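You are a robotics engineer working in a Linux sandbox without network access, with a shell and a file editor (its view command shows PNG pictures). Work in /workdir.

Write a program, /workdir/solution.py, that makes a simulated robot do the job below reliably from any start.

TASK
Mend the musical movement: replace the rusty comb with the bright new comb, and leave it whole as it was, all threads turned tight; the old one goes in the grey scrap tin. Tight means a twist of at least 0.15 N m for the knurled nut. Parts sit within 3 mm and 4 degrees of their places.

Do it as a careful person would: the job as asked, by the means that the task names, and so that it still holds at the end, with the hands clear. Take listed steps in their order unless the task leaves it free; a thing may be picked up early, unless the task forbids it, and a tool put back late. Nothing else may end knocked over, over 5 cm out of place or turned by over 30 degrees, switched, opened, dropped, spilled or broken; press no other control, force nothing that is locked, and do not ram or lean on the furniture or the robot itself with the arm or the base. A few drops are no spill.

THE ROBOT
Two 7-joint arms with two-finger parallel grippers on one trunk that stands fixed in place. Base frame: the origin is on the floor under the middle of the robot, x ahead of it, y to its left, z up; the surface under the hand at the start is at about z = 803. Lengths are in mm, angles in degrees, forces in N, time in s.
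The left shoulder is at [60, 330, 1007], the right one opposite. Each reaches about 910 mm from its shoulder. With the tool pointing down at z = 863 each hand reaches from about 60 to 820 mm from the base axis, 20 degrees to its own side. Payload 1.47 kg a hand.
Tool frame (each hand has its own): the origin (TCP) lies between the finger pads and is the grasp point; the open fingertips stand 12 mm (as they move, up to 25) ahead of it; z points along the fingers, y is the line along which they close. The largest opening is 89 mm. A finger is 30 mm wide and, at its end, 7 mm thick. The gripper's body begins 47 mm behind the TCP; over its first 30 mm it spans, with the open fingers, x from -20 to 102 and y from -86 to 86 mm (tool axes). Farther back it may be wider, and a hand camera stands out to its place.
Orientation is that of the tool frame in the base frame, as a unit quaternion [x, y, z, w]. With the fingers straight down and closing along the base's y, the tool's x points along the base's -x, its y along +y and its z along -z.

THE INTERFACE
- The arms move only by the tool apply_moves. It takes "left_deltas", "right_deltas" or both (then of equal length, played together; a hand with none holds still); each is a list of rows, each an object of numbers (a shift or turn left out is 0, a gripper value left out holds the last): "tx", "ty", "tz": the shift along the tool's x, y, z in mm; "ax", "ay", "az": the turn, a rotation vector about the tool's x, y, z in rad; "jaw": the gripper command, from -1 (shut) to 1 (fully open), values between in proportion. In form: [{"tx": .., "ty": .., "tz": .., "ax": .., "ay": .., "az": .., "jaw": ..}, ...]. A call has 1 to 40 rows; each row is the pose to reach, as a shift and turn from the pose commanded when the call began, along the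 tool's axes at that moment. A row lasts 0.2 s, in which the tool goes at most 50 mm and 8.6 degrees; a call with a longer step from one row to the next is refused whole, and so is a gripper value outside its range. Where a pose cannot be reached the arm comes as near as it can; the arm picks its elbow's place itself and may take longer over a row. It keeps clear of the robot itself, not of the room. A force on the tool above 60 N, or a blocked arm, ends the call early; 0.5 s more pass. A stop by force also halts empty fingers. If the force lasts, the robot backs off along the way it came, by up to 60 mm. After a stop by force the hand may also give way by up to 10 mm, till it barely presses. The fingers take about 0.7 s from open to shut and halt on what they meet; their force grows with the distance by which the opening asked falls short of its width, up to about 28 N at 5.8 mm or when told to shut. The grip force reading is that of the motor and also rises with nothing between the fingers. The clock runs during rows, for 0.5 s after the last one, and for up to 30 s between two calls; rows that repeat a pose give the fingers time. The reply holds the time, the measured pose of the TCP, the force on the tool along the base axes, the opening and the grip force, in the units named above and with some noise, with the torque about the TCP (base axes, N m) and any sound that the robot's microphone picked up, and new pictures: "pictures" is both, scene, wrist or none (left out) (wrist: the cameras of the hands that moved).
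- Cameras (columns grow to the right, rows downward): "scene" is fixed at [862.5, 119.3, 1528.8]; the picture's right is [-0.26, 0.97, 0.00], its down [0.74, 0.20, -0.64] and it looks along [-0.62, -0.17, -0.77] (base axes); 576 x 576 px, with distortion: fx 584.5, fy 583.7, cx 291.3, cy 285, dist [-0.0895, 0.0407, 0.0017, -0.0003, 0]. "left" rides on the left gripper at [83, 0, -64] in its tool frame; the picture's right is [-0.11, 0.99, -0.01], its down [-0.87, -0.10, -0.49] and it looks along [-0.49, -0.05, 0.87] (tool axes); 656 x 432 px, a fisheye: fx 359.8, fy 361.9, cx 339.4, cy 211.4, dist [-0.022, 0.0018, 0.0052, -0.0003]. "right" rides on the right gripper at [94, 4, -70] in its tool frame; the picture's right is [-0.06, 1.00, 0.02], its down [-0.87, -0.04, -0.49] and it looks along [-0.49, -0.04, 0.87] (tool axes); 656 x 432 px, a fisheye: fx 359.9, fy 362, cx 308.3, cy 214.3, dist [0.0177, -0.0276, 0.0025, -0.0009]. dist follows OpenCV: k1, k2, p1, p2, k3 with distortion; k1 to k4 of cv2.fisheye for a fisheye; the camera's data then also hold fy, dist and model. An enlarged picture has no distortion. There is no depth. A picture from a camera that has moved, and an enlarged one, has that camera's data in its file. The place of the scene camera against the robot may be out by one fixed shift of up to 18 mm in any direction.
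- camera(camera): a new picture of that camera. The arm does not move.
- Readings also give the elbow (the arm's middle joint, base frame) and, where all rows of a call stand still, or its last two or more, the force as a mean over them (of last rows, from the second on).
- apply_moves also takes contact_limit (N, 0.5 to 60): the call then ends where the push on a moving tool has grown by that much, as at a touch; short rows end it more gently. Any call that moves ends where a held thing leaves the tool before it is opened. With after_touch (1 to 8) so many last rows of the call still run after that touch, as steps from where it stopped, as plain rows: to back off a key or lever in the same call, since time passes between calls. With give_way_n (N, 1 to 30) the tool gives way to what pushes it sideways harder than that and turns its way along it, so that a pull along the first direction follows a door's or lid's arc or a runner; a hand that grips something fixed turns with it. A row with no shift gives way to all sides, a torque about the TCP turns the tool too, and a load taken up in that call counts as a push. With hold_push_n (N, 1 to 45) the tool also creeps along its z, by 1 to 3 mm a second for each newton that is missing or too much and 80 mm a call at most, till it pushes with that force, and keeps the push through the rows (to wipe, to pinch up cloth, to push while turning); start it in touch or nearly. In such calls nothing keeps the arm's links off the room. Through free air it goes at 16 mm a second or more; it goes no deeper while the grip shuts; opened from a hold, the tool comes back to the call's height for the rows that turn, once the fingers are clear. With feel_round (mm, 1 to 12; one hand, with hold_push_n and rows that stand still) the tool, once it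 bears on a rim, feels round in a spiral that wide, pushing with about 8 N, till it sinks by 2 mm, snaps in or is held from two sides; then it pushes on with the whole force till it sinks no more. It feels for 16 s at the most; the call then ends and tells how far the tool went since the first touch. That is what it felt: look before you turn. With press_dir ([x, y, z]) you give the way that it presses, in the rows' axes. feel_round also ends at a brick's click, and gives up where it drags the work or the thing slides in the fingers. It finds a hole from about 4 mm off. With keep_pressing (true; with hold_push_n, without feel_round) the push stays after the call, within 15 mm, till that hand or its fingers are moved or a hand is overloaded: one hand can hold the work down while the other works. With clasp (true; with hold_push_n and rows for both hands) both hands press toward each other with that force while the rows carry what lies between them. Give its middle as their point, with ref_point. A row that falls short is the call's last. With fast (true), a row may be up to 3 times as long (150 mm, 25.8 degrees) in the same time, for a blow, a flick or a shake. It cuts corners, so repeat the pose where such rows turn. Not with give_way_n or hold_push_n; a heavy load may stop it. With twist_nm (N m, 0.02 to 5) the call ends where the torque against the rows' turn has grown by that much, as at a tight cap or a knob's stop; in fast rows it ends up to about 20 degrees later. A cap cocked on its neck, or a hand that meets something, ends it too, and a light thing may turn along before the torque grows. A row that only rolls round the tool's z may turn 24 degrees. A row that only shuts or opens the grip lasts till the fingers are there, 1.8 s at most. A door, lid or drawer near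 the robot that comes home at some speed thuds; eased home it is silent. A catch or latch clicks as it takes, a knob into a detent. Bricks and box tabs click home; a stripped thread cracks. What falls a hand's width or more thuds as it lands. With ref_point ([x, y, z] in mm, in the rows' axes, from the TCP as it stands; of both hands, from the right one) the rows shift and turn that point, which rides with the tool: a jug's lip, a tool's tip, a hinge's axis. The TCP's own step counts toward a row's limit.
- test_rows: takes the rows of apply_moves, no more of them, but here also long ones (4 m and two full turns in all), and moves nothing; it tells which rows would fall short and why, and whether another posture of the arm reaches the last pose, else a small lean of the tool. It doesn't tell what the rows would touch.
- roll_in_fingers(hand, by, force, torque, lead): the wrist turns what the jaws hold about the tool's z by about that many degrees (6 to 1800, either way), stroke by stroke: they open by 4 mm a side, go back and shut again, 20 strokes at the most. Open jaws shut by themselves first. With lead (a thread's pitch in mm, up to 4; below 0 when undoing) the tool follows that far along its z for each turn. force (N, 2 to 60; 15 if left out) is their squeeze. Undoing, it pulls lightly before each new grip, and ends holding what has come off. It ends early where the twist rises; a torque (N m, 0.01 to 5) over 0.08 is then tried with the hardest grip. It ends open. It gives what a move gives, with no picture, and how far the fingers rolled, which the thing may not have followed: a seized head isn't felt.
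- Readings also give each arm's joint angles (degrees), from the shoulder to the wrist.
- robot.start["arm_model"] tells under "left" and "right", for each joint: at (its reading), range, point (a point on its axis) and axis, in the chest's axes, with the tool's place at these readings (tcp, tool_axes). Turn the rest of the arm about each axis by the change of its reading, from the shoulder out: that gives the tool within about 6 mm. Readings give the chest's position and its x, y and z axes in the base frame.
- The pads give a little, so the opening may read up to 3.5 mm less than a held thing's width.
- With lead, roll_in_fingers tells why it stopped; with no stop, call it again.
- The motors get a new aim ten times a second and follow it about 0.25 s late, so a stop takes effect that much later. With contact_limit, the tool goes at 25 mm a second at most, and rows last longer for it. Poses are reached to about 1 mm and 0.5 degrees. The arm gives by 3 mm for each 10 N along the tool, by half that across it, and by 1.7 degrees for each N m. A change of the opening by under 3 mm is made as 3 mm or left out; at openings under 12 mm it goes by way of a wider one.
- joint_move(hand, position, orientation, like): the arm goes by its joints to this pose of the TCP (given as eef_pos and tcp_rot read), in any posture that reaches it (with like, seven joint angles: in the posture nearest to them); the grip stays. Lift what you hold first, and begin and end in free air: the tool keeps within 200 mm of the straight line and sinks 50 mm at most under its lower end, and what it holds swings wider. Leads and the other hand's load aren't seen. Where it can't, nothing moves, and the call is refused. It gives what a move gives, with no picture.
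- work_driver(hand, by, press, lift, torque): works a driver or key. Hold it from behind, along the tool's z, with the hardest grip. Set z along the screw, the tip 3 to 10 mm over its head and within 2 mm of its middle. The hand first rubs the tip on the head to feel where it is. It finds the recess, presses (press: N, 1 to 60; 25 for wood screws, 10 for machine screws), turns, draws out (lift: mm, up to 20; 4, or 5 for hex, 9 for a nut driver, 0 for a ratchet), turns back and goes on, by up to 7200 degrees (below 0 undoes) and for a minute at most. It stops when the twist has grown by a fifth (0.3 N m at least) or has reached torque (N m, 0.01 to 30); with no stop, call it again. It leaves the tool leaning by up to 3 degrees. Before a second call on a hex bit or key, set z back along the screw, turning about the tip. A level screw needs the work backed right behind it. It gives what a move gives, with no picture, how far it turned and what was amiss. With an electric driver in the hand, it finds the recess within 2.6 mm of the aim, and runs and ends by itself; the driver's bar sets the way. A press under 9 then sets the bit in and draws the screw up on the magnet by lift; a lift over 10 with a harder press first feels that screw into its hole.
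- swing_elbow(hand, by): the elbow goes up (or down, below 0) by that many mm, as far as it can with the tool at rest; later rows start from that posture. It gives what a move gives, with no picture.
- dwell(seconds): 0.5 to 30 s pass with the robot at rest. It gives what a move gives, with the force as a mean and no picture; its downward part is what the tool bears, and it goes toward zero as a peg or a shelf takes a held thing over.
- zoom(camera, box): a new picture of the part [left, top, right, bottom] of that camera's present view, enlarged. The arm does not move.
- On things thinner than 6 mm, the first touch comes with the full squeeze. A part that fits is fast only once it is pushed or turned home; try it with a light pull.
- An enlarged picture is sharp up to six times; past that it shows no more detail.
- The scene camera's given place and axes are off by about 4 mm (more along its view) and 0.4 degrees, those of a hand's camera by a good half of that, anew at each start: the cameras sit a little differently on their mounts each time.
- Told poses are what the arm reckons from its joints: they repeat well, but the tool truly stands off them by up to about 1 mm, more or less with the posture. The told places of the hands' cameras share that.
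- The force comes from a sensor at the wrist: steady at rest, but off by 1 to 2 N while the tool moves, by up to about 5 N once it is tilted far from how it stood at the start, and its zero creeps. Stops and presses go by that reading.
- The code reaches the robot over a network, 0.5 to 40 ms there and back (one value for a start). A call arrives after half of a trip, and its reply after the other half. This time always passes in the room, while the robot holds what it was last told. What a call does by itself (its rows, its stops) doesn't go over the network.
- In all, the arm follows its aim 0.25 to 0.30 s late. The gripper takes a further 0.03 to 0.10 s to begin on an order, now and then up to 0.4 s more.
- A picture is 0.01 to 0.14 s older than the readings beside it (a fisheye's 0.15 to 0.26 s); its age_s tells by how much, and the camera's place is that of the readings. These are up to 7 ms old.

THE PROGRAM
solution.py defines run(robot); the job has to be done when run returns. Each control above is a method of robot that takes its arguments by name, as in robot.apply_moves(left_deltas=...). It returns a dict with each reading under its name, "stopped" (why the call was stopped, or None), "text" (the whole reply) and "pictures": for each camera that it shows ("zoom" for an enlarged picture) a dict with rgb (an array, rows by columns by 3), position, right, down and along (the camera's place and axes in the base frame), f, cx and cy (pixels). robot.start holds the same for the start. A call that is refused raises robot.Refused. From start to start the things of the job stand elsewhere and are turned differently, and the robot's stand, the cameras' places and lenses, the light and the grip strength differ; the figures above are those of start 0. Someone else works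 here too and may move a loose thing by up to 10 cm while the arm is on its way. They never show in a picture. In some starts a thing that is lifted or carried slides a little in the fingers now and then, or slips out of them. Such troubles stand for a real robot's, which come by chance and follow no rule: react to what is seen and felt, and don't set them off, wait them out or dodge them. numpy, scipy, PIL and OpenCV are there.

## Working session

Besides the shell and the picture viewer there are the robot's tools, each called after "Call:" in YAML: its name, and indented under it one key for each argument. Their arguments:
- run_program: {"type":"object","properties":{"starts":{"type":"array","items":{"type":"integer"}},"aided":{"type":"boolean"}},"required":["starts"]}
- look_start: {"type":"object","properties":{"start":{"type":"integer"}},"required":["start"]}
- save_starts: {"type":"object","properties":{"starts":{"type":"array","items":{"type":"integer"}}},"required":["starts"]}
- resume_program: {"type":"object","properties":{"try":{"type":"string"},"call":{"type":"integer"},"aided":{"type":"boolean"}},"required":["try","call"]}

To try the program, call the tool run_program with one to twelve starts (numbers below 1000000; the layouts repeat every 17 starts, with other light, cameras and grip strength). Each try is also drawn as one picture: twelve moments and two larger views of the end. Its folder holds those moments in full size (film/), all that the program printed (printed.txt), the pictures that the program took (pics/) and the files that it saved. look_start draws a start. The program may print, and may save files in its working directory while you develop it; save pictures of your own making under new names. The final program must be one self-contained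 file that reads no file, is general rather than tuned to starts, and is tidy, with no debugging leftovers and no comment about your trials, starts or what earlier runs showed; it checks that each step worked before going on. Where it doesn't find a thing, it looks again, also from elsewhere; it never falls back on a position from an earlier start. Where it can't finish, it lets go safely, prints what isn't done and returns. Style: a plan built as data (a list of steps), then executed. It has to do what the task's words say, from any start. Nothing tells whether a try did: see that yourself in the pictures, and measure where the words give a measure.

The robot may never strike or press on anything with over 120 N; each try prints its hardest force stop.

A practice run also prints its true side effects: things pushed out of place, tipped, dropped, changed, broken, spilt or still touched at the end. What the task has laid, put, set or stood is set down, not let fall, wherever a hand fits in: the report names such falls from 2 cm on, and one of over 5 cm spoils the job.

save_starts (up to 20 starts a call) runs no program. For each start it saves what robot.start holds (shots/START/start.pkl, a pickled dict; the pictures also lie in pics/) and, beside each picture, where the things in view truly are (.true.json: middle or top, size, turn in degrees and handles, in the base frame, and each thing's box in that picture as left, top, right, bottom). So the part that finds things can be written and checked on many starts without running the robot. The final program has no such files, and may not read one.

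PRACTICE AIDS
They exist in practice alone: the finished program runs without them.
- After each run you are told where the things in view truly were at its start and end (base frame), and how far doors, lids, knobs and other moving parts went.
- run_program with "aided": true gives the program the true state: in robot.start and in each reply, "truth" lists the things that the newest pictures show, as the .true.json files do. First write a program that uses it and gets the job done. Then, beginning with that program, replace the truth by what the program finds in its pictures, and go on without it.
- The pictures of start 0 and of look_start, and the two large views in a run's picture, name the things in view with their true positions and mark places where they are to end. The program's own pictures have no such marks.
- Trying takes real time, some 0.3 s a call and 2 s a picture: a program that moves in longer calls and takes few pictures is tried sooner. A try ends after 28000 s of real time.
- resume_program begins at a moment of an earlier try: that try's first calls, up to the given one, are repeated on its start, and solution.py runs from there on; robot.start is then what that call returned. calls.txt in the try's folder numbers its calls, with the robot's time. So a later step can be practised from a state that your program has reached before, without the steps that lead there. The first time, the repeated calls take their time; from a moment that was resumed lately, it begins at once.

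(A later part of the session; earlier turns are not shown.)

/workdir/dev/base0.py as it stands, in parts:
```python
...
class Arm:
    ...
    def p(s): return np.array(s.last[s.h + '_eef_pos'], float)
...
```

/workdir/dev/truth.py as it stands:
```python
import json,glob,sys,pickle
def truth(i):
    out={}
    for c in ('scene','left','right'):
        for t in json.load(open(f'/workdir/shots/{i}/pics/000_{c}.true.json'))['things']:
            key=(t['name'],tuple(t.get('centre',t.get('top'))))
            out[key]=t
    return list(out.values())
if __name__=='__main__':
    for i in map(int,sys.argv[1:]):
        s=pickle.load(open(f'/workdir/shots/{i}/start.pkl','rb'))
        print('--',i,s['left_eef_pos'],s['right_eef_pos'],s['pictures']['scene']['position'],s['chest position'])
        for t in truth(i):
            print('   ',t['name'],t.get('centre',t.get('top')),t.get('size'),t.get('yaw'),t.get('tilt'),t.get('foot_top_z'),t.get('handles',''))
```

Call:
run_program:
  starts: [0]
  aided: true

```text
start 0: the program ran to its end; ended at 11 s after 9 calls; force stops 0; side effects: none; picture: runs/002_start0/film.png
truly, at the start (base frame, mm): bright new comb middle [331.0, -24.0, 808.0], turned -134.0 degrees; brass clamp bar middle [527.0, 48.0, 857.0], turned -136.0 degrees; clear dust cover middle [543.0, 31.0, 865.0], turned -136.0 degrees; knurled nut middle [546.0, 66.0, 867.0], turned -136.0 degrees; knurled nut middle [508.0, 29.0, 867.0], turned -136.0 degrees; rusty comb middle [534.0, 41.0, 847.0], turned -136.0 degrees; scrap tin top [407.0, -115.0, 807.0], turned -156.0 degrees; lighter trigger middle [528.0, -201.0, 833.0], slid to -0.0 (shut 0.0, open 3.0); grey scrap tin middle [407.0, -115.0, 814.0], turned -156.0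 degrees; long gas lighter middle [507.0, -224.0, 815.0], turned -132.0 degrees; candle snuffer middle [593.0, -287.0, 821.0], turned -123.0 degrees; pillar candle middle [617.0, -389.0, 840.0], turned -149.0 degrees; musical movement middle [543.0, 31.0, 837.0], turned -136.0 degrees; plant jug middle [719.0, -94.0, 863.0], turned -83.0 degrees; pillar candle middle [763.0, -328.0, 850.0], turned -136.0 degrees
truly, at the end (base frame, mm): bright new comb middle [331.0, -24.0, 808.0], turned -134.0 degrees; brass clamp bar middle [527.0, 48.0, 857.0], turned -136.0 degrees; clear dust cover middle [543.0, 31.0, 865.0], turned -136.0 degrees; knurled nut middle [546.0, 66.0, 867.0], turned -136.0 degrees; knurled nut middle [508.0, 29.0, 867.0], turned -136.0 degrees; rusty comb middle [534.0, 41.0, 847.0], turned -136.0 degrees; scrap tin top [407.0, -115.0, 807.0], turned -156.0 degrees; grey scrap tin middle [407.0, -115.0, 814.0], turned -156.0 degrees; musical movement middle [543.0, 31.0, 837.0], turned -136.0 degrees; lighter trigger middle [528.0, -201.0, 833.0], slid to -0.0 (shut 0.0, open 3.0); long gas lighter middle [507.0, -224.0, 815.0], turned -132.0 degrees; candle snuffer middle [593.0, -287.0, 821.0], turned -123.0 degrees; pillar candle middle [617.0, -389.0, 840.0], turned -149.0 degrees; plant jug middle [719.0, -94.0, 863.0], turned -83.0 degrees; pillar candle middle [763.0, -328.0, 850.0], turned -136.0 degrees
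truly, parts that move: lighter trigger slides from 0 (shut) to 3 (open) mm: -0 at the start, -0 to -0 on the way, -0 at the end; music box crank turns from 0 (shut) to 360 (open) degrees: -0 at the start, -0 to -0 on the way, -0 at the end; music box lid turns from 0 (shut) to 100 (open) degrees: -0 at the start, -0 to -0 on the way, -0 at the end
0, 0.01, -0.01] open 88.8 g 0.0 J [40.5, 35.2, -38.7, 67.2, 43.4, 103.4, -129.3] stop None
{'position': array([ 533.3,   38.9, 1116.9]), 'right': array([-0.6162,  0.7864, -0.044 ]), 'down': array([0.7871, 0.6169, 0.0035]), 'along': array([ 0.0298, -0.0324, -0.999 ]), 'f': 684.5, 'cx': 331.3, 'cy': 316.4, 'age_s': 0.203} (656, 656, 3)
time: 2.0
left_eef_pos: [563.7, 68.0, 1022.4]
left_tcp_rot: [-0.363, 0.897, -0.094, -0.233]
left_contact_force: [0.5, 0.2, 0.9]
left_moment: [0.0, 0.01, -0.01]
left_opening: 88.8
left_grip_force: 0.0
left_joint angles: [40.5, 35.2, -38.7, 67.2, 43.4, 103.4, -129.3]
left_elbow: [235.0, 223.0, 1222.9]
right_eef_pos: [415.5, -204.0, 1083.9]
right_tcp_rot: [0.001, 1.0, 0.0, 0.001]
right_contact_force: [-0.1, -0.4, 0.5]
right_moment: [0.06, 0.0, 0.0]
right_opening: 88.8
right_grip_force: 0.1
right_joint angles: [91.2, -38.3, -50.6, 115.7, -28.7, 90.8, -132.8]
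right_elbow: [104.2, -484.9, 1257.9]
left joints allow a turn about the tool's z of: [50.0, -310.0]
chest position: [-0.1, -0.1, 1007.1]
chest axes: [[1.0, -0.0001, 0.0001], [0.0001, 1.0, 0.0], [-0.0001, 0.0, 1.0]]
[476.78040313 118.28663494 985.23887224] t 5.5 p [476.2, 118.0, 983.8] q [0.382, 0.898, -0.085, 0.201] F [0.1, 0.2, 0.4] M [-0.01, 0.0, 0.0] open 88.8 g 0.0 J [90.5, -34.5, -61.9, 137.4, -35.7, 39.6, -175.5] stop None
{'position': array([ 406.1,  192. , 1005.3]), 'right': array([0.7833, 0.6191, 0.0571]), 'down': array([ 0.3266, -0.4878,  0.8095]), 'along': array([ 0.5291, -0.6154, -0.5843]), 'f': 684.5, 'cx': 331.3, 'cy': 316.4, 'age_s': 0.195} (656, 656, 3)
[455.71336506 -35.21959687 985.23887224] t 8.5 p [456.2, -27.9, 984.6] q [-0.333, 0.918, 0.075, 0.202] F [0.0, 0.1, 0.3] M [-0.03, 0.02, 0.0] open 88.8 g 0.1 J [87.3, 14.5, -39.4, 102.9, -17.3, 66.4, -84.3] stop None
{'position': array([ 378.1,  -92.5, 1006.8]), 'right': array([-0.5616,  0.8252,  0.0599]), 'down': array([0.5139, 0.2911, 0.8069]), 'along': array([ 0.6485,  0.4839, -0.5876]), 'f': 1112.3, 'cx': 332.8, 'cy': 311.9, 'age_s': 0.219} (656, 656, 3)
[306.57916227  17.12363969 929.15803293] t 11.3 p [306.5, 17.5, 928.8] q [0.39, 0.916, -0.034, 0.084] F [0.0, 0.3, 0.1] M [-0.03, -0.01, 0.0] open 88.8 g 0.1 J [97.0, -24.6, -43.0, 144.0, -25.5, 46.8, -154.7] stop None
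{'position': array([242.7,  84.7, 975.4]), 'right': array([0.7921, 0.6095, 0.0341]), 'down': array([ 0.4541, -0.6257,  0.6342]), 'along': array([ 0.4079, -0.4869, -0.7724]), 'f': 1112.3, 'cx': 332.8, 'cy': 311.9, 'age_s': 0.208} (656, 656, 3)
```

```bash
cd /workdir; ls -R runs/002_start0; head -c 3500 runs/002_start0/printed.txt; cat runs/002_start0/calls.txt | cut -c1-200
```

```text
runs/002_start0:
calls.txt
film
film.png
pics
printed.txt
solution.py

runs/002_start0/film:
00_0s.png
01_0s.png
02_5s.png
03_5s.png
04_5s.png
05_5s.png
06_11s.png
07_11s.png
08_11s.png
09_11s.png
10_11s.png
11_11s.png

runs/002_start0/pics:
000_left.json
000_left.png
000_right.json
000_right.png
000_scene.json
000_scene.png
001_zoom.json
001_zoom.png
002_left.json
002_left.png
003_zoom.json
003_zoom.png
004_left.json
004_left.png
006_zoom.json
006_zoom.png
007_left.json
007_left.png
008_zoom.json
008_zoom.png
009_left.json
009_left.png
011_zoom.json
011_zoom.png
/workdir/runs/002_start0 ['.link', 'solution.py', 'printed.txt', 'pics'] True
<class 'list'> [{'name': 'bright new comb', 'centre': [331.0, -24.0, 808.0], 'size': [83.0, 41.0, 11.0], 'yaw': -134.0, 'tilt': 0, 'foot_top_z': [803.0, 814.0]}, {'name': 'brass clamp bar', 'centre': [527.0, 48.0, 857.0], 'size': [76.0, 15.0, 8.0], 'yaw': -136.0, 'tilt': 0, 'foot_top_z': [853.0, 861.0]}, {'name': 'clear dust cover', 'centre': [543.0, 31.0, 865.0], 'size': [160.0, 94.0, 82.0], 'yaw': -136.0, 'tilt': 0, 'foot_top_z': [825.0, 906.0]}, {'name': 'knurled nut', 'centre': [546.0, 66.0, 867.0], 'size': [23.0, 23.0, 13.0], 'yaw': -136.0, 'tilt': 0, 'foot_top_z': [860.0, 874.0]}, {'name': 'knurled nut', 'centre': [508.0, 29.0, 867.0], 'size': [23.0, 23.0, 13.0], 'yaw': -136.0, 'tilt': 0, 'foot_top_z': [860.0, 874.0]}, {'name': 'rusty comb', 'centre':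 [534.0, 41.0, 847.0], 'size': [83.0, 41.0, 11.0], 'yaw': -136.0, 'tilt': 0, 'foot_top_z': [842.0, 853.0]}, {'name': 'scrap tin', 'top': [407.0, -115.0, 807.0], 'size': [129.0, 92.0], 'yaw': -156.0}, {'name': 'lighter trigger', 'centre': [528.0, -201.0, 833.0], 'handles': [[528.0, -201.0, 836.0]], 'moves': 'slides', 'axis': [0.0, 0.0, -1.0], 'now': -0.0, 'shut_open': [0.0, 3.0]}, {'name': 'grey scrap tin', 'centre': [407.0, -115.0, 814.0], 'size': [134.0, 98.0, 22.0], 'yaw': -156.0, 'tilt': 0, 'foot_top_z': [803.0, 825.0]}, {'name': 'long gas lighter', 'centre': [507.0, -224.0, 815.0], 'size': [253.0, 30.0, 24.0], 'yaw': -132.0, 'tilt': 0, 'foot_top_z': [803.0, 827.0], 'handles': [[563.0, -162.0, 815.0]]}, {'name': 'candle snuffer', 'cent
3.14 times; it has an f, cx and cy of its own {'position': array([ 862.5,  119.3, 1528.8]), 'right': array([-0.2586,  0.966 ,  0.    ]), 'down': array([ 0.7399,  0.198 , -0.6429]), 'along': array([-0.6211, -0.1662, -0.7659]), 'f': 1833.9, 'cx': 291.9, 'cy': -188.7, 'age_s': 0.036} (576, 576, 3)
[ 562.60132715   68.00090828 1020.38886364] t 2.0 p [563.7, 68.0, 1022.4] q [-0.363, 0.897, -0.094, -0.233] F [0.5, 0.2, 0.9] M [0.0, 0.01, -0.01] open 88.8 g 0.0 J [40.5, 35.2, -38.7, 67.2, 43.4, 103.4, -129.3] stop None
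{'position': array([ 533.3,   38.9, 1116.9]), 'right': array([-0.6162,  0.7864, -0.044 ]), 'down': array([0.7871, 0.6169, 0.0035]), 'along': array([ 0.0298, -0.0324, -0.999 ]), 'f': 684.5, 'cx': 331.3, 'cy': 316.4, 'age_s': 0.203} (656, 656, 3)
time: 2.0
left_eef_pos: [563.7, 68.0, 1022.4]
left_tcp_rot: [-0.363, 0.897, -0.094, -0.233]
left_contact_force: [0.5, 0.2, 0.9]
left_moment: [0.0, 0.01, -0.01]
left_opening: 88.8
left_grip_force: 0.0
left_joint angles: [40.5, 35.2, -38.7, 67.2, 43.4, 103.4, -129.3]
left_elbow: [235.0, 223.0, 1222.9]
right_eef_pos: [415.5, -204.0, 1083.9]
right_tcp_rot: [0.001, 1.0, 0.0, 0.001]
right_contact_force: [-0.1, -0.4, 0.5]
right_moment: [0.06, 0.0, 0.0]
right_opening: 88.8
right_grip_force: 0.1
right_joint angles: [91.2, -38.3, -50.6, 115.7, -28.7, 90.8, -132.8]
right_elbow: [104.2, -484.9, 1257.9]
left joints allow a turn about the tool's z of: [50.0, -310.0]
chest position: [-0.1, -0.1, 1007.1]
chest axes: [[1.0, -0.0001, 0.0001], [0.0001, 1.0, 0.0], [-0.0001, 0.0, 1.0]]
[476.78040313 118.28663494 985.23887224] t 5.5 p [476.2, 118.0, 983.8] q [0.382, 0.898, -0.085, 0.201] F [0.1, 0.2, 0.4] M [-0.01, 0.0, 0.0] open 88.8 g 0.0 J [90.5, -34.5, -61.9, 137.4, -35.7, 39.6, -175.5] stop None
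{'position': array([ 406.1,  192. , 1005.3]), 'right': array([0.7833, 0.6191, 0.0571]), 'down': array([ 0.3266, -0.4878,  0.8095]), 'along': array([ 1 0.1 s zoom
2 2.0 s apply_moves
3 2.1 s zoom
4 5.5 s apply_moves
5 5.5 s zoom
6 8.5 s apply_moves
7 8.5 s zoom
8 11.3 s apply_moves
9 11.3 s zoom
```

View /workdir/runs/002_start0/pics/001_zoom.png

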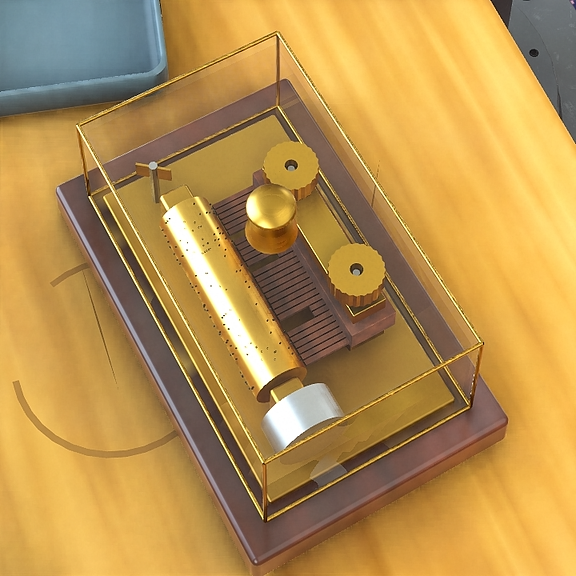

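```bash
cd /workdir; cat > dev/mont.py <<'E'
import cv2,sys,numpy as np
out=sys.argv[1]; cols=int(sys.argv[2]); size=int(sys.argv[3]); fs=sys.argv[4:]
ims=[]
for f in fs:
    im=cv2.imread(f); k=size/max(im.shape[:2]); im=cv2.resize(im,None,fx=k,fy=k,interpolation=cv2.INTER_AREA if k<1 else cv2.INTER_CUBIC)
    cv2.putText(im,'/'.join(f.split('/')[-3::2])[:-4] if 'pics' in f or 'film' in f else f[-30:-4],(3,14),0,0.45,(0,255,255),1)
    ims.append(im)
H=max(i.shape[0] for i in ims);W=max(i.shape[1] for i in ims)
ims=[cv2.copyMakeBorder(i,0,H-i.shape[0],0,W-i.shape[1],0) for i in ims]
while len(ims)%cols: ims.append(np.zeros_like(ims[0]))
cv2.imwrite(out,np.vstack([np.hstack(ims[r:r+cols]) for r in range(0,len(ims),cols)]))
E
P=runs/002_start0/pics; python3 dev/mont.py dev/v.png 2 656 $P/003_zoom.png $P/006_zoom.png $P/008_zoom.png $P/011_zoom.png
```

```text
(no output)
```

View /workdir/dev/v.png

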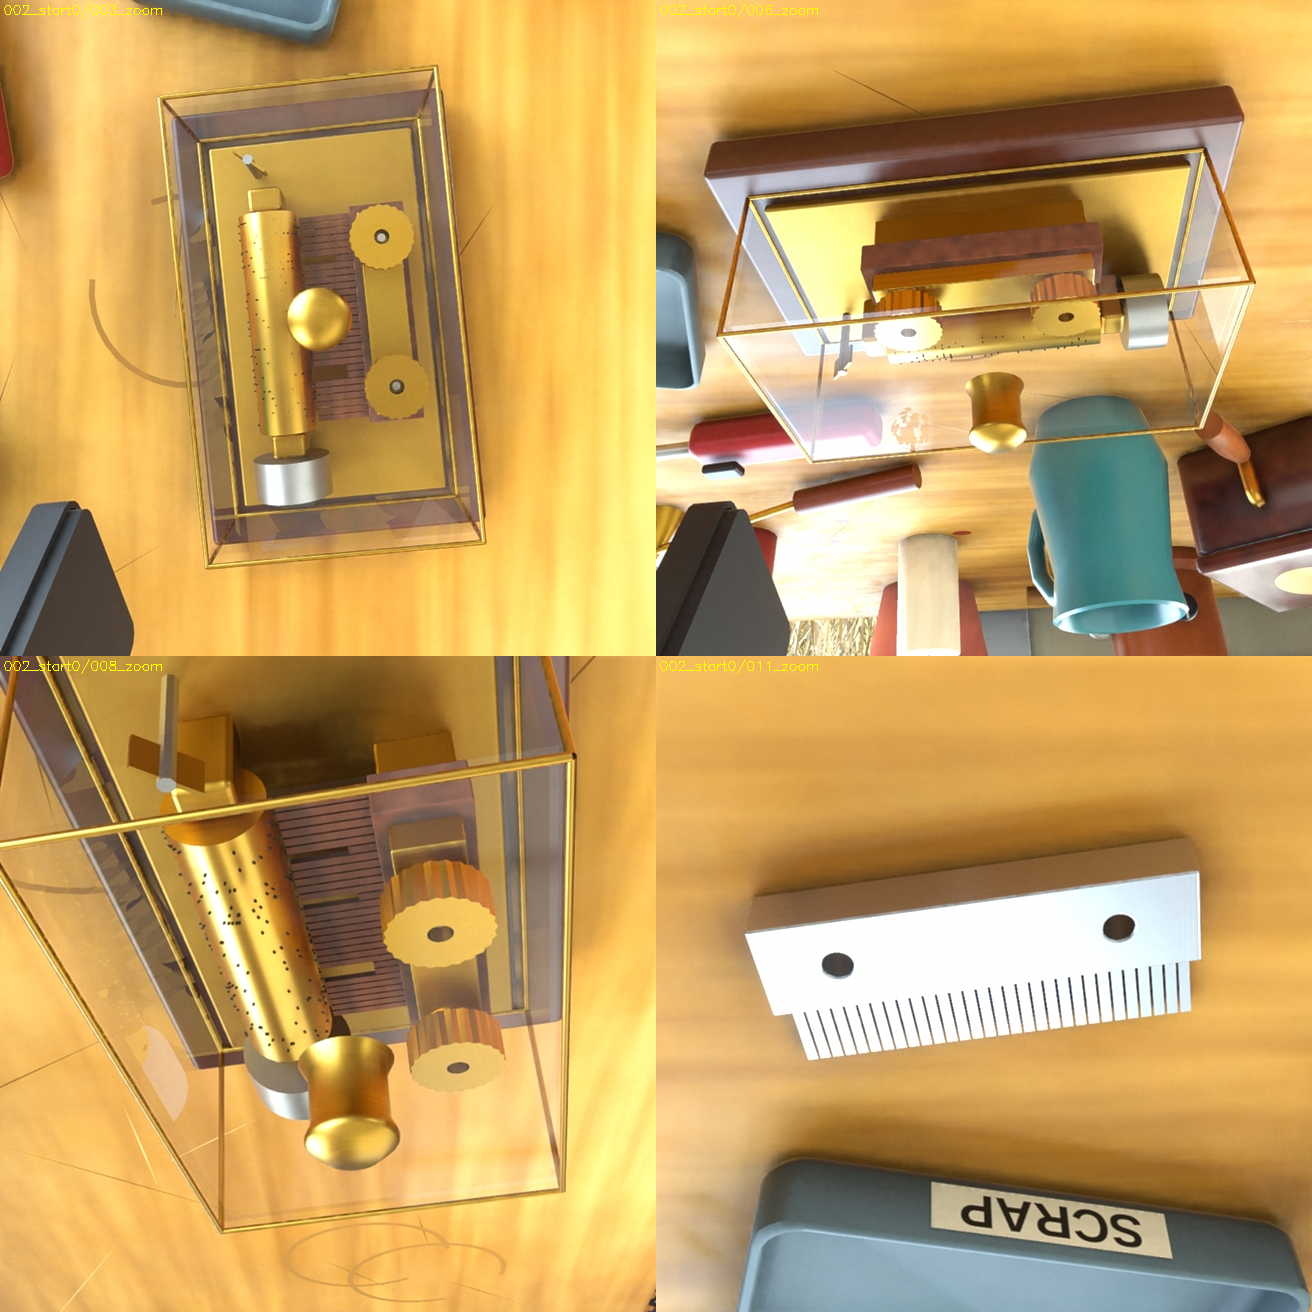

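Call:
save_starts:
  starts: [17,18,19,20,21,22,23,24,25,26,27,28,29,30,31,32,33,34,51,68]

```text
shots/17: start.pkl, pics/000_scene.true.json, pics/000_right.true.json, pics/000_left.true.json
shots/18: start.pkl, pics/000_scene.true.json, pics/000_right.true.json, pics/000_left.true.json
shots/19: start.pkl, pics/000_scene.true.json, pics/000_right.true.json, pics/000_left.true.json
shots/20: start.pkl, pics/000_scene.true.json, pics/000_right.true.json, pics/000_left.true.json
shots/21: start.pkl, pics/000_scene.true.json, pics/000_right.true.json, pics/000_left.true.json
shots/22: start.pkl, pics/000_scene.true.json, pics/000_right.true.json, pics/000_left.true.json
shots/23: start.pkl, pics/000_scene.true.json, pics/000_right.true.json, pics/000_left.true.json
shots/24: start.pkl, pics/000_scene.true.json, pics/000_right.true.json, pics/000_left.true.json
shots/25: start.pkl, pics/000_scene.true.json, pics/000_right.true.json, pics/000_left.true.json
shots/26: start.pkl, pics/000_scene.true.json, pics/000_right.true.json, pics/000_left.true.json
shots/27: start.pkl, pics/000_scene.true.json, pics/000_right.true.json, pics/000_left.true.json
shots/28: start.pkl, pics/000_scene.true.json, pics/000_right.true.json, pics/000_left.true.json
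shots/29: start.pkl, pics/000_scene.true.json, pics/000_right.true.json, pics/000_left.true.json
shots/30: start.pkl, pics/000_scene.true.json, pics/000_right.true.json, pics/000_left.true.json
shots/31: start.pkl, pics/000_scene.true.json, pics/000_right.true.json, pics/000_left.true.json
shots/32: start.pkl, pics/000_scene.true.json, pics/000_right.true.json, pics/000_left.true.json
shots/33: start.pkl, pics/000_scene.true.json, pics/000_right.true.json, pics/000_left.true.json
shots/34: start.pkl, pics/000_scene.true.json, pics/000_right.true.json, pics/000_left.true.json
shots/51: start.pkl, pics/000_scene.true.json, pics/000_right.true.json, pics/000_left.true.json
shots/68: start.pkl, pics/000_scene.true.json, pics/000_right.true.json, pics/000_left.true.json
```

```bash
cd /workdir; python3 dev/truth.py 0 17 34 51 68 13 30 16 33| grep -E "^--|comb|nut|movement|grey|jug"; python3 - <<'E'
import pickle,numpy as np
from scipy.spatial.transform import Rotation as Rot
np.set_printoptions(precision=3,suppress=True)
for i in list(range(0,20))+[34,51]:
    s=pickle.load(open(f'shots/{i}/start.pkl','rb'))
    o=[]
    for h in ('left','right'):
        R=Rot.from_quat(s[h+'_tcp_rot']).as_matrix(); p=s['pictures'][h]
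        o+= [(R.T@(p['position']-s[h+'_eef_pos'])).round(0), (R.T@p['along']).round(2), p['f'], p['rgb'].shape[:2],p['model']]
    print(i,*o, s['pictures']['scene']['f'],s['pictures']['scene']['model'])
E
```

```text
-- 0 [354.6, 165.3, 1144.3] [415.7, -203.9, 1083.8] [ 862.5  119.3 1528.8] [-0.0, -0.1, 1007.1]
    bright new comb [331.0, -24.0, 808.0] [83.0, 41.0, 11.0] -134.0 0 [803.0, 814.0] 
    knurled nut [546.0, 66.0, 867.0] [23.0, 23.0, 13.0] -136.0 0 [860.0, 874.0] 
    knurled nut [508.0, 29.0, 867.0] [23.0, 23.0, 13.0] -136.0 0 [860.0, 874.0] 
    rusty comb [534.0, 41.0, 847.0] [83.0, 41.0, 11.0] -136.0 0 [842.0, 853.0] 
    grey scrap tin [407.0, -115.0, 814.0] [134.0, 98.0, 22.0] -156.0 0 [803.0, 825.0] 
    musical movement [543.0, 31.0, 837.0] [186.0, 118.0, 68.0] -136.0 0 [803.0, 871.0] 
    plant jug [719.0, -94.0, 863.0] [124.0, 82.0, 121.0] -83.0 0 [803.0, 923.0] 
-- 17 [401.9, 229.2, 1102.8] [369.8, -128.8, 1095.1] [ 655.4  347.9 1563.9] [-0.1, 0.2, 1007.0]
    bright new comb [331.0, -24.0, 808.0] [83.0, 41.0, 11.0] -134.0 0 [803.0, 814.0] 
    knurled nut [546.0, 66.0, 867.0] [23.0, 23.0, 13.0] -136.0 0 [860.0, 874.0] 
    knurled nut [508.0, 29.0, 867.0] [23.0, 23.0, 13.0] -136.0 0 [860.0, 874.0] 
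    rusty comb [534.0, 41.0, 847.0] [83.0, 41.0, 11.0] -136.0 0 [842.0, 853.0] 
    grey scrap tin [407.0, -115.0, 814.0] [134.0, 98.0, 22.0] -156.0 0 [803.0, 825.0] 
    musical movement [543.0, 31.0, 837.0] [186.0, 118.0, 68.0] -136.0 0 [803.0, 871.0] 
    plant jug [719.0, -94.0, 863.0] [124.0, 82.0, 121.0] -83.0 0 [803.0, 923.0] 
-- 34 [420.9, 191.3, 1096.5] [364.6, -141.4, 1140.0] [ 814.1  426.1 1382.8] [0.1, 0.1, 1007.0]
    bright new comb [331.0, -24.0, 808.0] [83.0, 41.0, 11.0] -134.0 0 [803.0, 814.0] 
    knurled nut [546.0, 66.0, 867.0] [23.0, 23.0, 13.0] -136.0 0 [860.0, 874.0] 
    knurled nut [508.0, 29.0, 867.0] [23.0, 23.0, 13.0] -136.0 0 [860.0, 874.0] 
    rusty comb [534.0, 41.0, 847.0] [83.0, 41.0, 11.0] -136.0 0 [842.0, 853.0] 
    grey scrap tin [407.0, -115.0, 814.0] [134.0, 98.0, 22.0] -156.0 0 [803.0, 825.0] 
    musical movement [543.0, 31.0, 837.0] [186.0, 118.0, 68.0] -136.0 0 [803.0, 871.0] 
-- 51 [352.5, 170.5, 1095.7] [425.3, -182.4, 1082.5] [ 664.   338.1 1567.8] [-0.0, 0.0, 1006.9]
    bright new comb [331.0, -24.0, 808.0] [83.0, 41.0, 11.0] -134.0 0 [803.0, 814.0] 
    knurled nut [546.0, 66.0, 867.0] [23.0, 23.0, 13.0] -136.0 0 [860.0, 874.0] 
    knurled nut [508.0, 29.0, 867.0] [23.0, 23.0, 13.0] -136.0 0 [860.0, 874.0] 
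    rusty comb [534.0, 41.0, 847.0] [83.0, 41.0, 11.0] -136.0 0 [842.0, 853.0] 
    grey scrap tin [407.0, -115.0, 814.0] [134.0, 98.0, 22.0] -156.0 0 [803.0, 825.0] 
    musical movement [543.0, 31.0, 837.0] [186.0, 118.0, 68.0] -136.0 0 [803.0, 871.0] 
    plant jug [719.0, -94.0, 863.0] [124.0, 82.0, 121.0] -83.0 0 [803.0, 923.0] 
-- 68 [341.6, 191.7, 1117.0] [365.5, -140.0, 1118.5] [ 789.9  180.3 1557.5] [0.1, 0.0, 1006.9]
    bright new comb [331.0, -24.0, 808.0] [83.0, 41.0, 11.0] -134.0 0 [803.0, 814.0] 
    knurled nut [546.0, 66.0, 867.0] [23.0, 23.0, 13.0] -136.0 0 [860.0, 874.0] 
    knurled nut [508.0, 29.0, 867.0] [23.0, 23.0, 13.0] -136.0 0 [860.0, 874.0] 
    rusty comb [534.0, 41.0, 847.0] [83.0, 41.0, 11.0] -136.0 0 [842.0, 853.0] 
    grey scrap tin [407.0, -115.0, 814.0] [134.0, 98.0, 22.0] -156.0 0 [803.0, 825.0] 
    musical movement [543.0, 31.0, 837.0] [186.0, 118.0, 68.0] -136.0 0 [803.0, 871.0] 
    plant jug [719.0, -94.0, 863.0] [124.0, 82.0, 121.0] -83.0 0 [803.0, 923.0] 
-- 13 [402.6, 227.6, 1096.9] [356.2, -163.0, 1145.1] [ 591.7  553.2 1477.4] [0.0, 0.2, 1007.1]
    bright new comb [580.0, -140.0, 807.0] [88.0, 43.0, 12.0] -89.0 0 [802.0, 813.0] 
    knurled nut [647.0, 125.0, 869.0] [24.0, 24.0, 14.0] 24.0 0 [862.0, 876.0] 
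    knurled nut [633.0, 71.0, 869.0] [24.0, 24.0, 14.0] -104.0 0 [862.0, 876.0] 
    rusty comb [650.0, 96.0, 848.0] [88.0, 43.0, 12.0] -104.0 0 [842.0, 854.0] 
    musical movement [664.0, 92.0, 837.0] [195.0, 124.0, 72.0] -104.0 0 [801.0, 873.0] 
-- 30 [334.2, 203.8, 1122.7] [445.4, -125.7, 1061.0] [ 602.1  487.5 1542.9] [0.0, -0.0, 1007.0]
    bright new comb [580.0, -140.0, 807.0] [88.0, 43.0, 12.0] -89.0 0 [802.0, 813.0] 
    knurled nut [647.0, 125.0, 869.0] [24.0, 24.0, 14.0] 24.0 0 [862.0, 876.0] 
    knurled nut [633.0, 71.0, 869.0] [24.0, 24.0, 14.0] -104.0 0 [862.0, 876.0] 
    rusty comb [650.0, 96.0, 848.0] [88.0, 43.0, 12.0] -104.0 0 [842.0, 854.0] 
    grey scrap tin [685.0, -133.0, 812.0] [129.0, 99.0, 21.0] -83.0 0 [802.0, 822.0] 
    musical movement [664.0, 92.0, 837.0] [195.0, 124.0, 72.0] -104.0 0 [801.0, 873.0] 
-- 16 [363.8, 144.7, 1155.9] [359.7, -154.4, 1091.4] [ 940.6  -42.  1559.4] [-0.2, -0.2, 1007.2]
    bright new comb [492.0, 68.0, 815.0] [86.0, 42.0, 12.0] -25.0 0 [809.0, 820.0] 
    knurled nut [703.0, -38.0, 876.0] [23.0, 23.0, 14.0] -159.0 0 [869.0, 883.0] 
    knurled nut [654.0, -15.0, 876.0] [23.0, 23.0, 14.0] 49.0 0 [869.0, 883.0] 
    rusty comb [674.0, -36.0, 854.0] [86.0, 42.0, 12.0] 154.0 0 [849.0, 860.0] 
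    grey scrap tin [470.0, -28.0, 819.0] [132.0, 96.0, 21.0] 161.0 0 [809.0, 830.0] 
    plant jug [644.0, -232.0, 869.0] [124.0, 82.0, 121.0] -146.0 0 [809.0, 929.0] 
    musical movement [668.0, -48.0, 844.0] [191.0, 121.0, 70.0] 154.0 0 [809.0, 879.0] 
-- 33 [419.4, 196.3, 1064.7] [360.6, -152.2, 1164.7] [ 877.2  630.7 1790.3] [-0.2, 0.2, 1007.0]
    bright new comb [492.0, 68.0, 815.0] [86.0, 42.0, 12.0] -25.0 0 [809.0, 820.0] 
    knurled nut [703.0, -38.0, 876.0] [23.0, 23.0, 14.0] -159.0 0 [869.0, 883.0] 
    knurled nut [654.0, -15.0, 876.0] [23.0, 23.0, 14.0] 49.0 0 [869.0, 883.0] 
    rusty comb [674.0, -36.0, 854.0] [86.0, 42.0, 12.0] 154.0 0 [849.0, 860.0] 
    grey scrap tin [470.0, -28.0, 819.0] [132.0, 96.0, 21.0] 161.0 0 [809.0, 830.0] 
    musical movement [668.0, -48.0, 844.0] [191.0, 121.0, 70.0] 154.0 0 [809.0, 879.0] 
    plant jug [644.0, -232.0, 869.0] [124.0, 82.0, 121.0] -146.0 0 [809.0, 929.0] 
0 [ 83.   0. -63.] [-0.49 -0.05  0.87] 359.8 (432, 656) fisheye [ 95.   3. -72.] [-0.49 -0.04  0.87] 359.9 (432, 656) fisheye 584.5 radial
1 [ 86.   3. -63.] [-0.47  0.04  0.88] 350.3 (432, 656) fisheye [ 86.  -6. -69.] [-0.53  0.01  0.85] 342.6 (432, 656) fisheye 590.1 radial
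2 [ 90.   1. -63.] [-0.46 -0.06  0.89] 346.4 (432, 656) fisheye [ 87.  -2. -70.] [-0.48 -0.05  0.88] 355.0 (432, 656) fisheye 586.1 radial
3 [ 92.  -2. -68.] [-0.51  0.03  0.86] 317.0 (432, 656) fisheye [ 93.   2. -70.] [-0.46  0.06  0.89] 335.5 (432, 656) fisheye 693.6 radial
4 [ 91.  -4. -63.] [-0.52 -0.03  0.85] 353.4 (432, 656) fisheye [ 95.   2. -71.] [-0.5  -0.01  0.87] 355.1 (432, 656) fisheye 569.2 radial
5 [ 92.   1. -69.] [-0.53 -0.01  0.85] 348.7 (432, 656) fisheye [ 93.   1. -72.] [-0.5  -0.01  0.86] 352.3 (432, 656) fisheye 630.5 radial
6 [ 89.  -4. -65.] [-0.59 -0.06  0.81] 331.1 (432, 656) fisheye [ 87.  -2. -71.] [-0.52 -0.04  0.85] 355.4 (432, 656) fisheye 696.4 radial
7 [ 91.   5. -64.] [-0.48  0.05  0.88] 322.8 (432, 656) fisheye [ 86.  -6. -67.] [-0.47  0.06  0.88] 354.2 (432, 656) fisheye 666.0 radial
8 [ 87.   1. -66.] [-0.52 -0.06  0.85] 340.8 (432, 656) fisheye [ 85.  -5. -67.] [-0.49 -0.06  0.87] 338.0 (432, 656) fisheye 624.0 radial
9 [ 92.  -4. -67.] [-0.49  0.    0.87] 336.3 (432, 656) fisheye [ 95.   0. -68.] [-0.51  0.07  0.86] 334.4 (432, 656) fisheye 580.8 radial
10 [ 87.  -2. -67.] [-0.53  0.02  0.85] 356.8 (432, 656) fisheye [ 94.   5. -67.] [-0.53 -0.02  0.85] 324.8 (432, 656) fisheye 687.2 radial
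11 [ 88.  -0. -65.] [-0.48  0.06  0.88] 350.9 (432, 656) fisheye [ 92.  -4. -65.] [-0.57 -0.03  0.82] 336.1 (432, 656) fisheye 561.0 radial
12 [ 86.  -4. -64.] [-0.55  0.03  0.84] 349.2 (432, 656) fisheye [ 90.  -0. -69.] [-0.55  0.01  0.83] 364.3 (432, 656) fisheye 639.1 radial
13 [ 90.   1. -63.] [-0.52  0.01  0.86] 353.5 (432, 656) fisheye [ 95.  -3. -67.] [-0.58 -0.04  0.81] 361.8 (432, 656) fisheye 708.0 radial
14 [ 89.   4. -65.] [-0.48  0.06  0.88] 333.4 (432, 656) fisheye [ 92.  -4. -69.] [-0.52 -0.06  0.85] 332.3 (432, 656) fisheye 613.9 radial
15 [ 90.   4. -65.] [-0.49  0.04  0.87] 362.3 (432, 656) fisheye [ 92.  -1. -70.] [-0.44 -0.01  0.9 ] 338.0 (432, 656) fisheye 637.0 radial
16 [ 93.   4. -67.] [-0.5  -0.03  0.87] 335.8 (432, 656) fisheye [ 84.   5. -66.] [-0.5  -0.03  0.86] 332.5 (432, 656) fisheye 583.0 radial
17 [ 88.   3. -65.] [-0.46 -0.    0.89] 334.5 (432, 656) fisheye [ 87.  -3. -68.] [-0.57 -0.03  0.82] 362.5 (432, 656) fisheye 701.0 radial
18 [ 83.   4. -66.] [-0.55 -0.06  0.83] 356.4 (432, 656) fisheye [ 92.   2. -66.] [-0.45 -0.05  0.89] 351.6 (432, 656) fisheye 560.5 radial
19 [ 93.  -5. -68.] [-0.47 -0.05  0.88] 345.6 (432, 656) fisheye [ 93.  -3. -71.] [-0.46 -0.04  0.89] 345.6 (432, 656) fisheye 603.4 radial
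34 [ 86.   6. -68.] [-0.55  0.    0.84] 356.7 (432, 656) fisheye [ 92.  -6. -67.] [-0.54 -0.01  0.84] 328.4 (432, 656) fisheye 708.0 radial
51 [ 89.   6. -65.] [-0.55  0.06  0.84] 334.5 (432, 656) fisheye [ 85.  -5. -66.] [-0.52  0.01  0.85] 315.6 (432, 656) fisheye 708.0 radial
```

```bash
cd /workdir; cat > dev/ortho0.py <<'E'
import pickle,numpy as np,cv2,sys
sys.path.insert(0,'dev')
from truth import truth
def project(p,X):
    d=X-p['position']; x=d@p['right'];y=d@p['down'];z=d@p['along']
    ok=z>1; z=np.maximum(z,1e-3); a=x/z;b=y/z;r=np.hypot(a,b)+1e-12
    k=p.get('dist')
    if p.get('model')=='fisheye':
        t=np.arctan(r); td=t*(1+k[0]*t**2+k[1]*t**4+k[2]*t**6+k[3]*t**8); a=a*td/r;b=b*td/r
    elif p.get('model')=='radial':
        r2=r*r; ok&=r<1; g=1+k[0]*r2+k[1]*r2**2+k[4]*r2**3
        a,b=a*g+2*k[2]*a*b+k[3]*(r2+2*a*a),b*g+k[2]*(r2+2*b*b)+2*k[3]*a*b
    u=p['f']*a+p['cx'];v=p.get('fy',p['f'])*b+p['cy']
    H,W=p['rgb'].shape[:2]
    return u,v,ok&(u>=0)&(v>=0)&(u<W-1)&(v<H-1)
if __name__=='__main__':
  ims=[]
  for i in range(17):
    tr=truth(i)+truth(i+17); z=[t for t in tr if t['name']=='musical movement'][0]['foot_top_z'][0]
    xs=np.arange(100,950,2.);ys=np.arange(-550,550,2.)
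    X=np.stack(np.broadcast_arrays(xs[:,None],ys[None],z),-1)
    out=np.zeros(X.shape,np.uint8)
    for j,c in ((i,'right'),(i,'left'),(i+17,'scene'),(i,'scene')):
        p=pickle.load(open(f'shots/{j}/start.pkl','rb'))['pictures'][c]
        u,v,ok=project(p,X); im=cv2.remap(p['rgb'],u.astype('f4'),v.astype('f4'),1); out[ok]=im[ok]
    out=out[...,::-1].copy()
    px=lambda x,y:(int((y+550)/2),int((x-100)/2))
    for s in (330,-330): cv2.circle(out,px(60,s),345,(0,255,0),1)
    for t in tr:
        if 'size' in t and 'centre' in t:
            a=np.radians(t['yaw']);e=np.array([[np.cos(a),np.sin(a)],[-np.sin(a),np.cos(a)]])
            q=np.array(t['centre'][:2])+(np.array([[1,1],[1,-1],[-1,-1],[-1,1]])*t['size'][:2]/2)@e
            cv2.polylines(out,[np.array([px(*k) for k in q])],True,(255,0,255),1)
    cv2.putText(out,str(i),(5,30),0,1,(0,255,255),2); ims.append(out)
  ims.append(ims[0]*0)
  cv2.imwrite('dev/m1.png',np.vstack([np.hstack(ims[r*3:r*3+3]) for r in range(3)]))
  cv2.imwrite('dev/m2.png',np.vstack([np.hstack(ims[9+r*3:9+r*3+3]) for r in range(3)]))
E
python3 dev/ortho0.py
```

```text
(no output)
```

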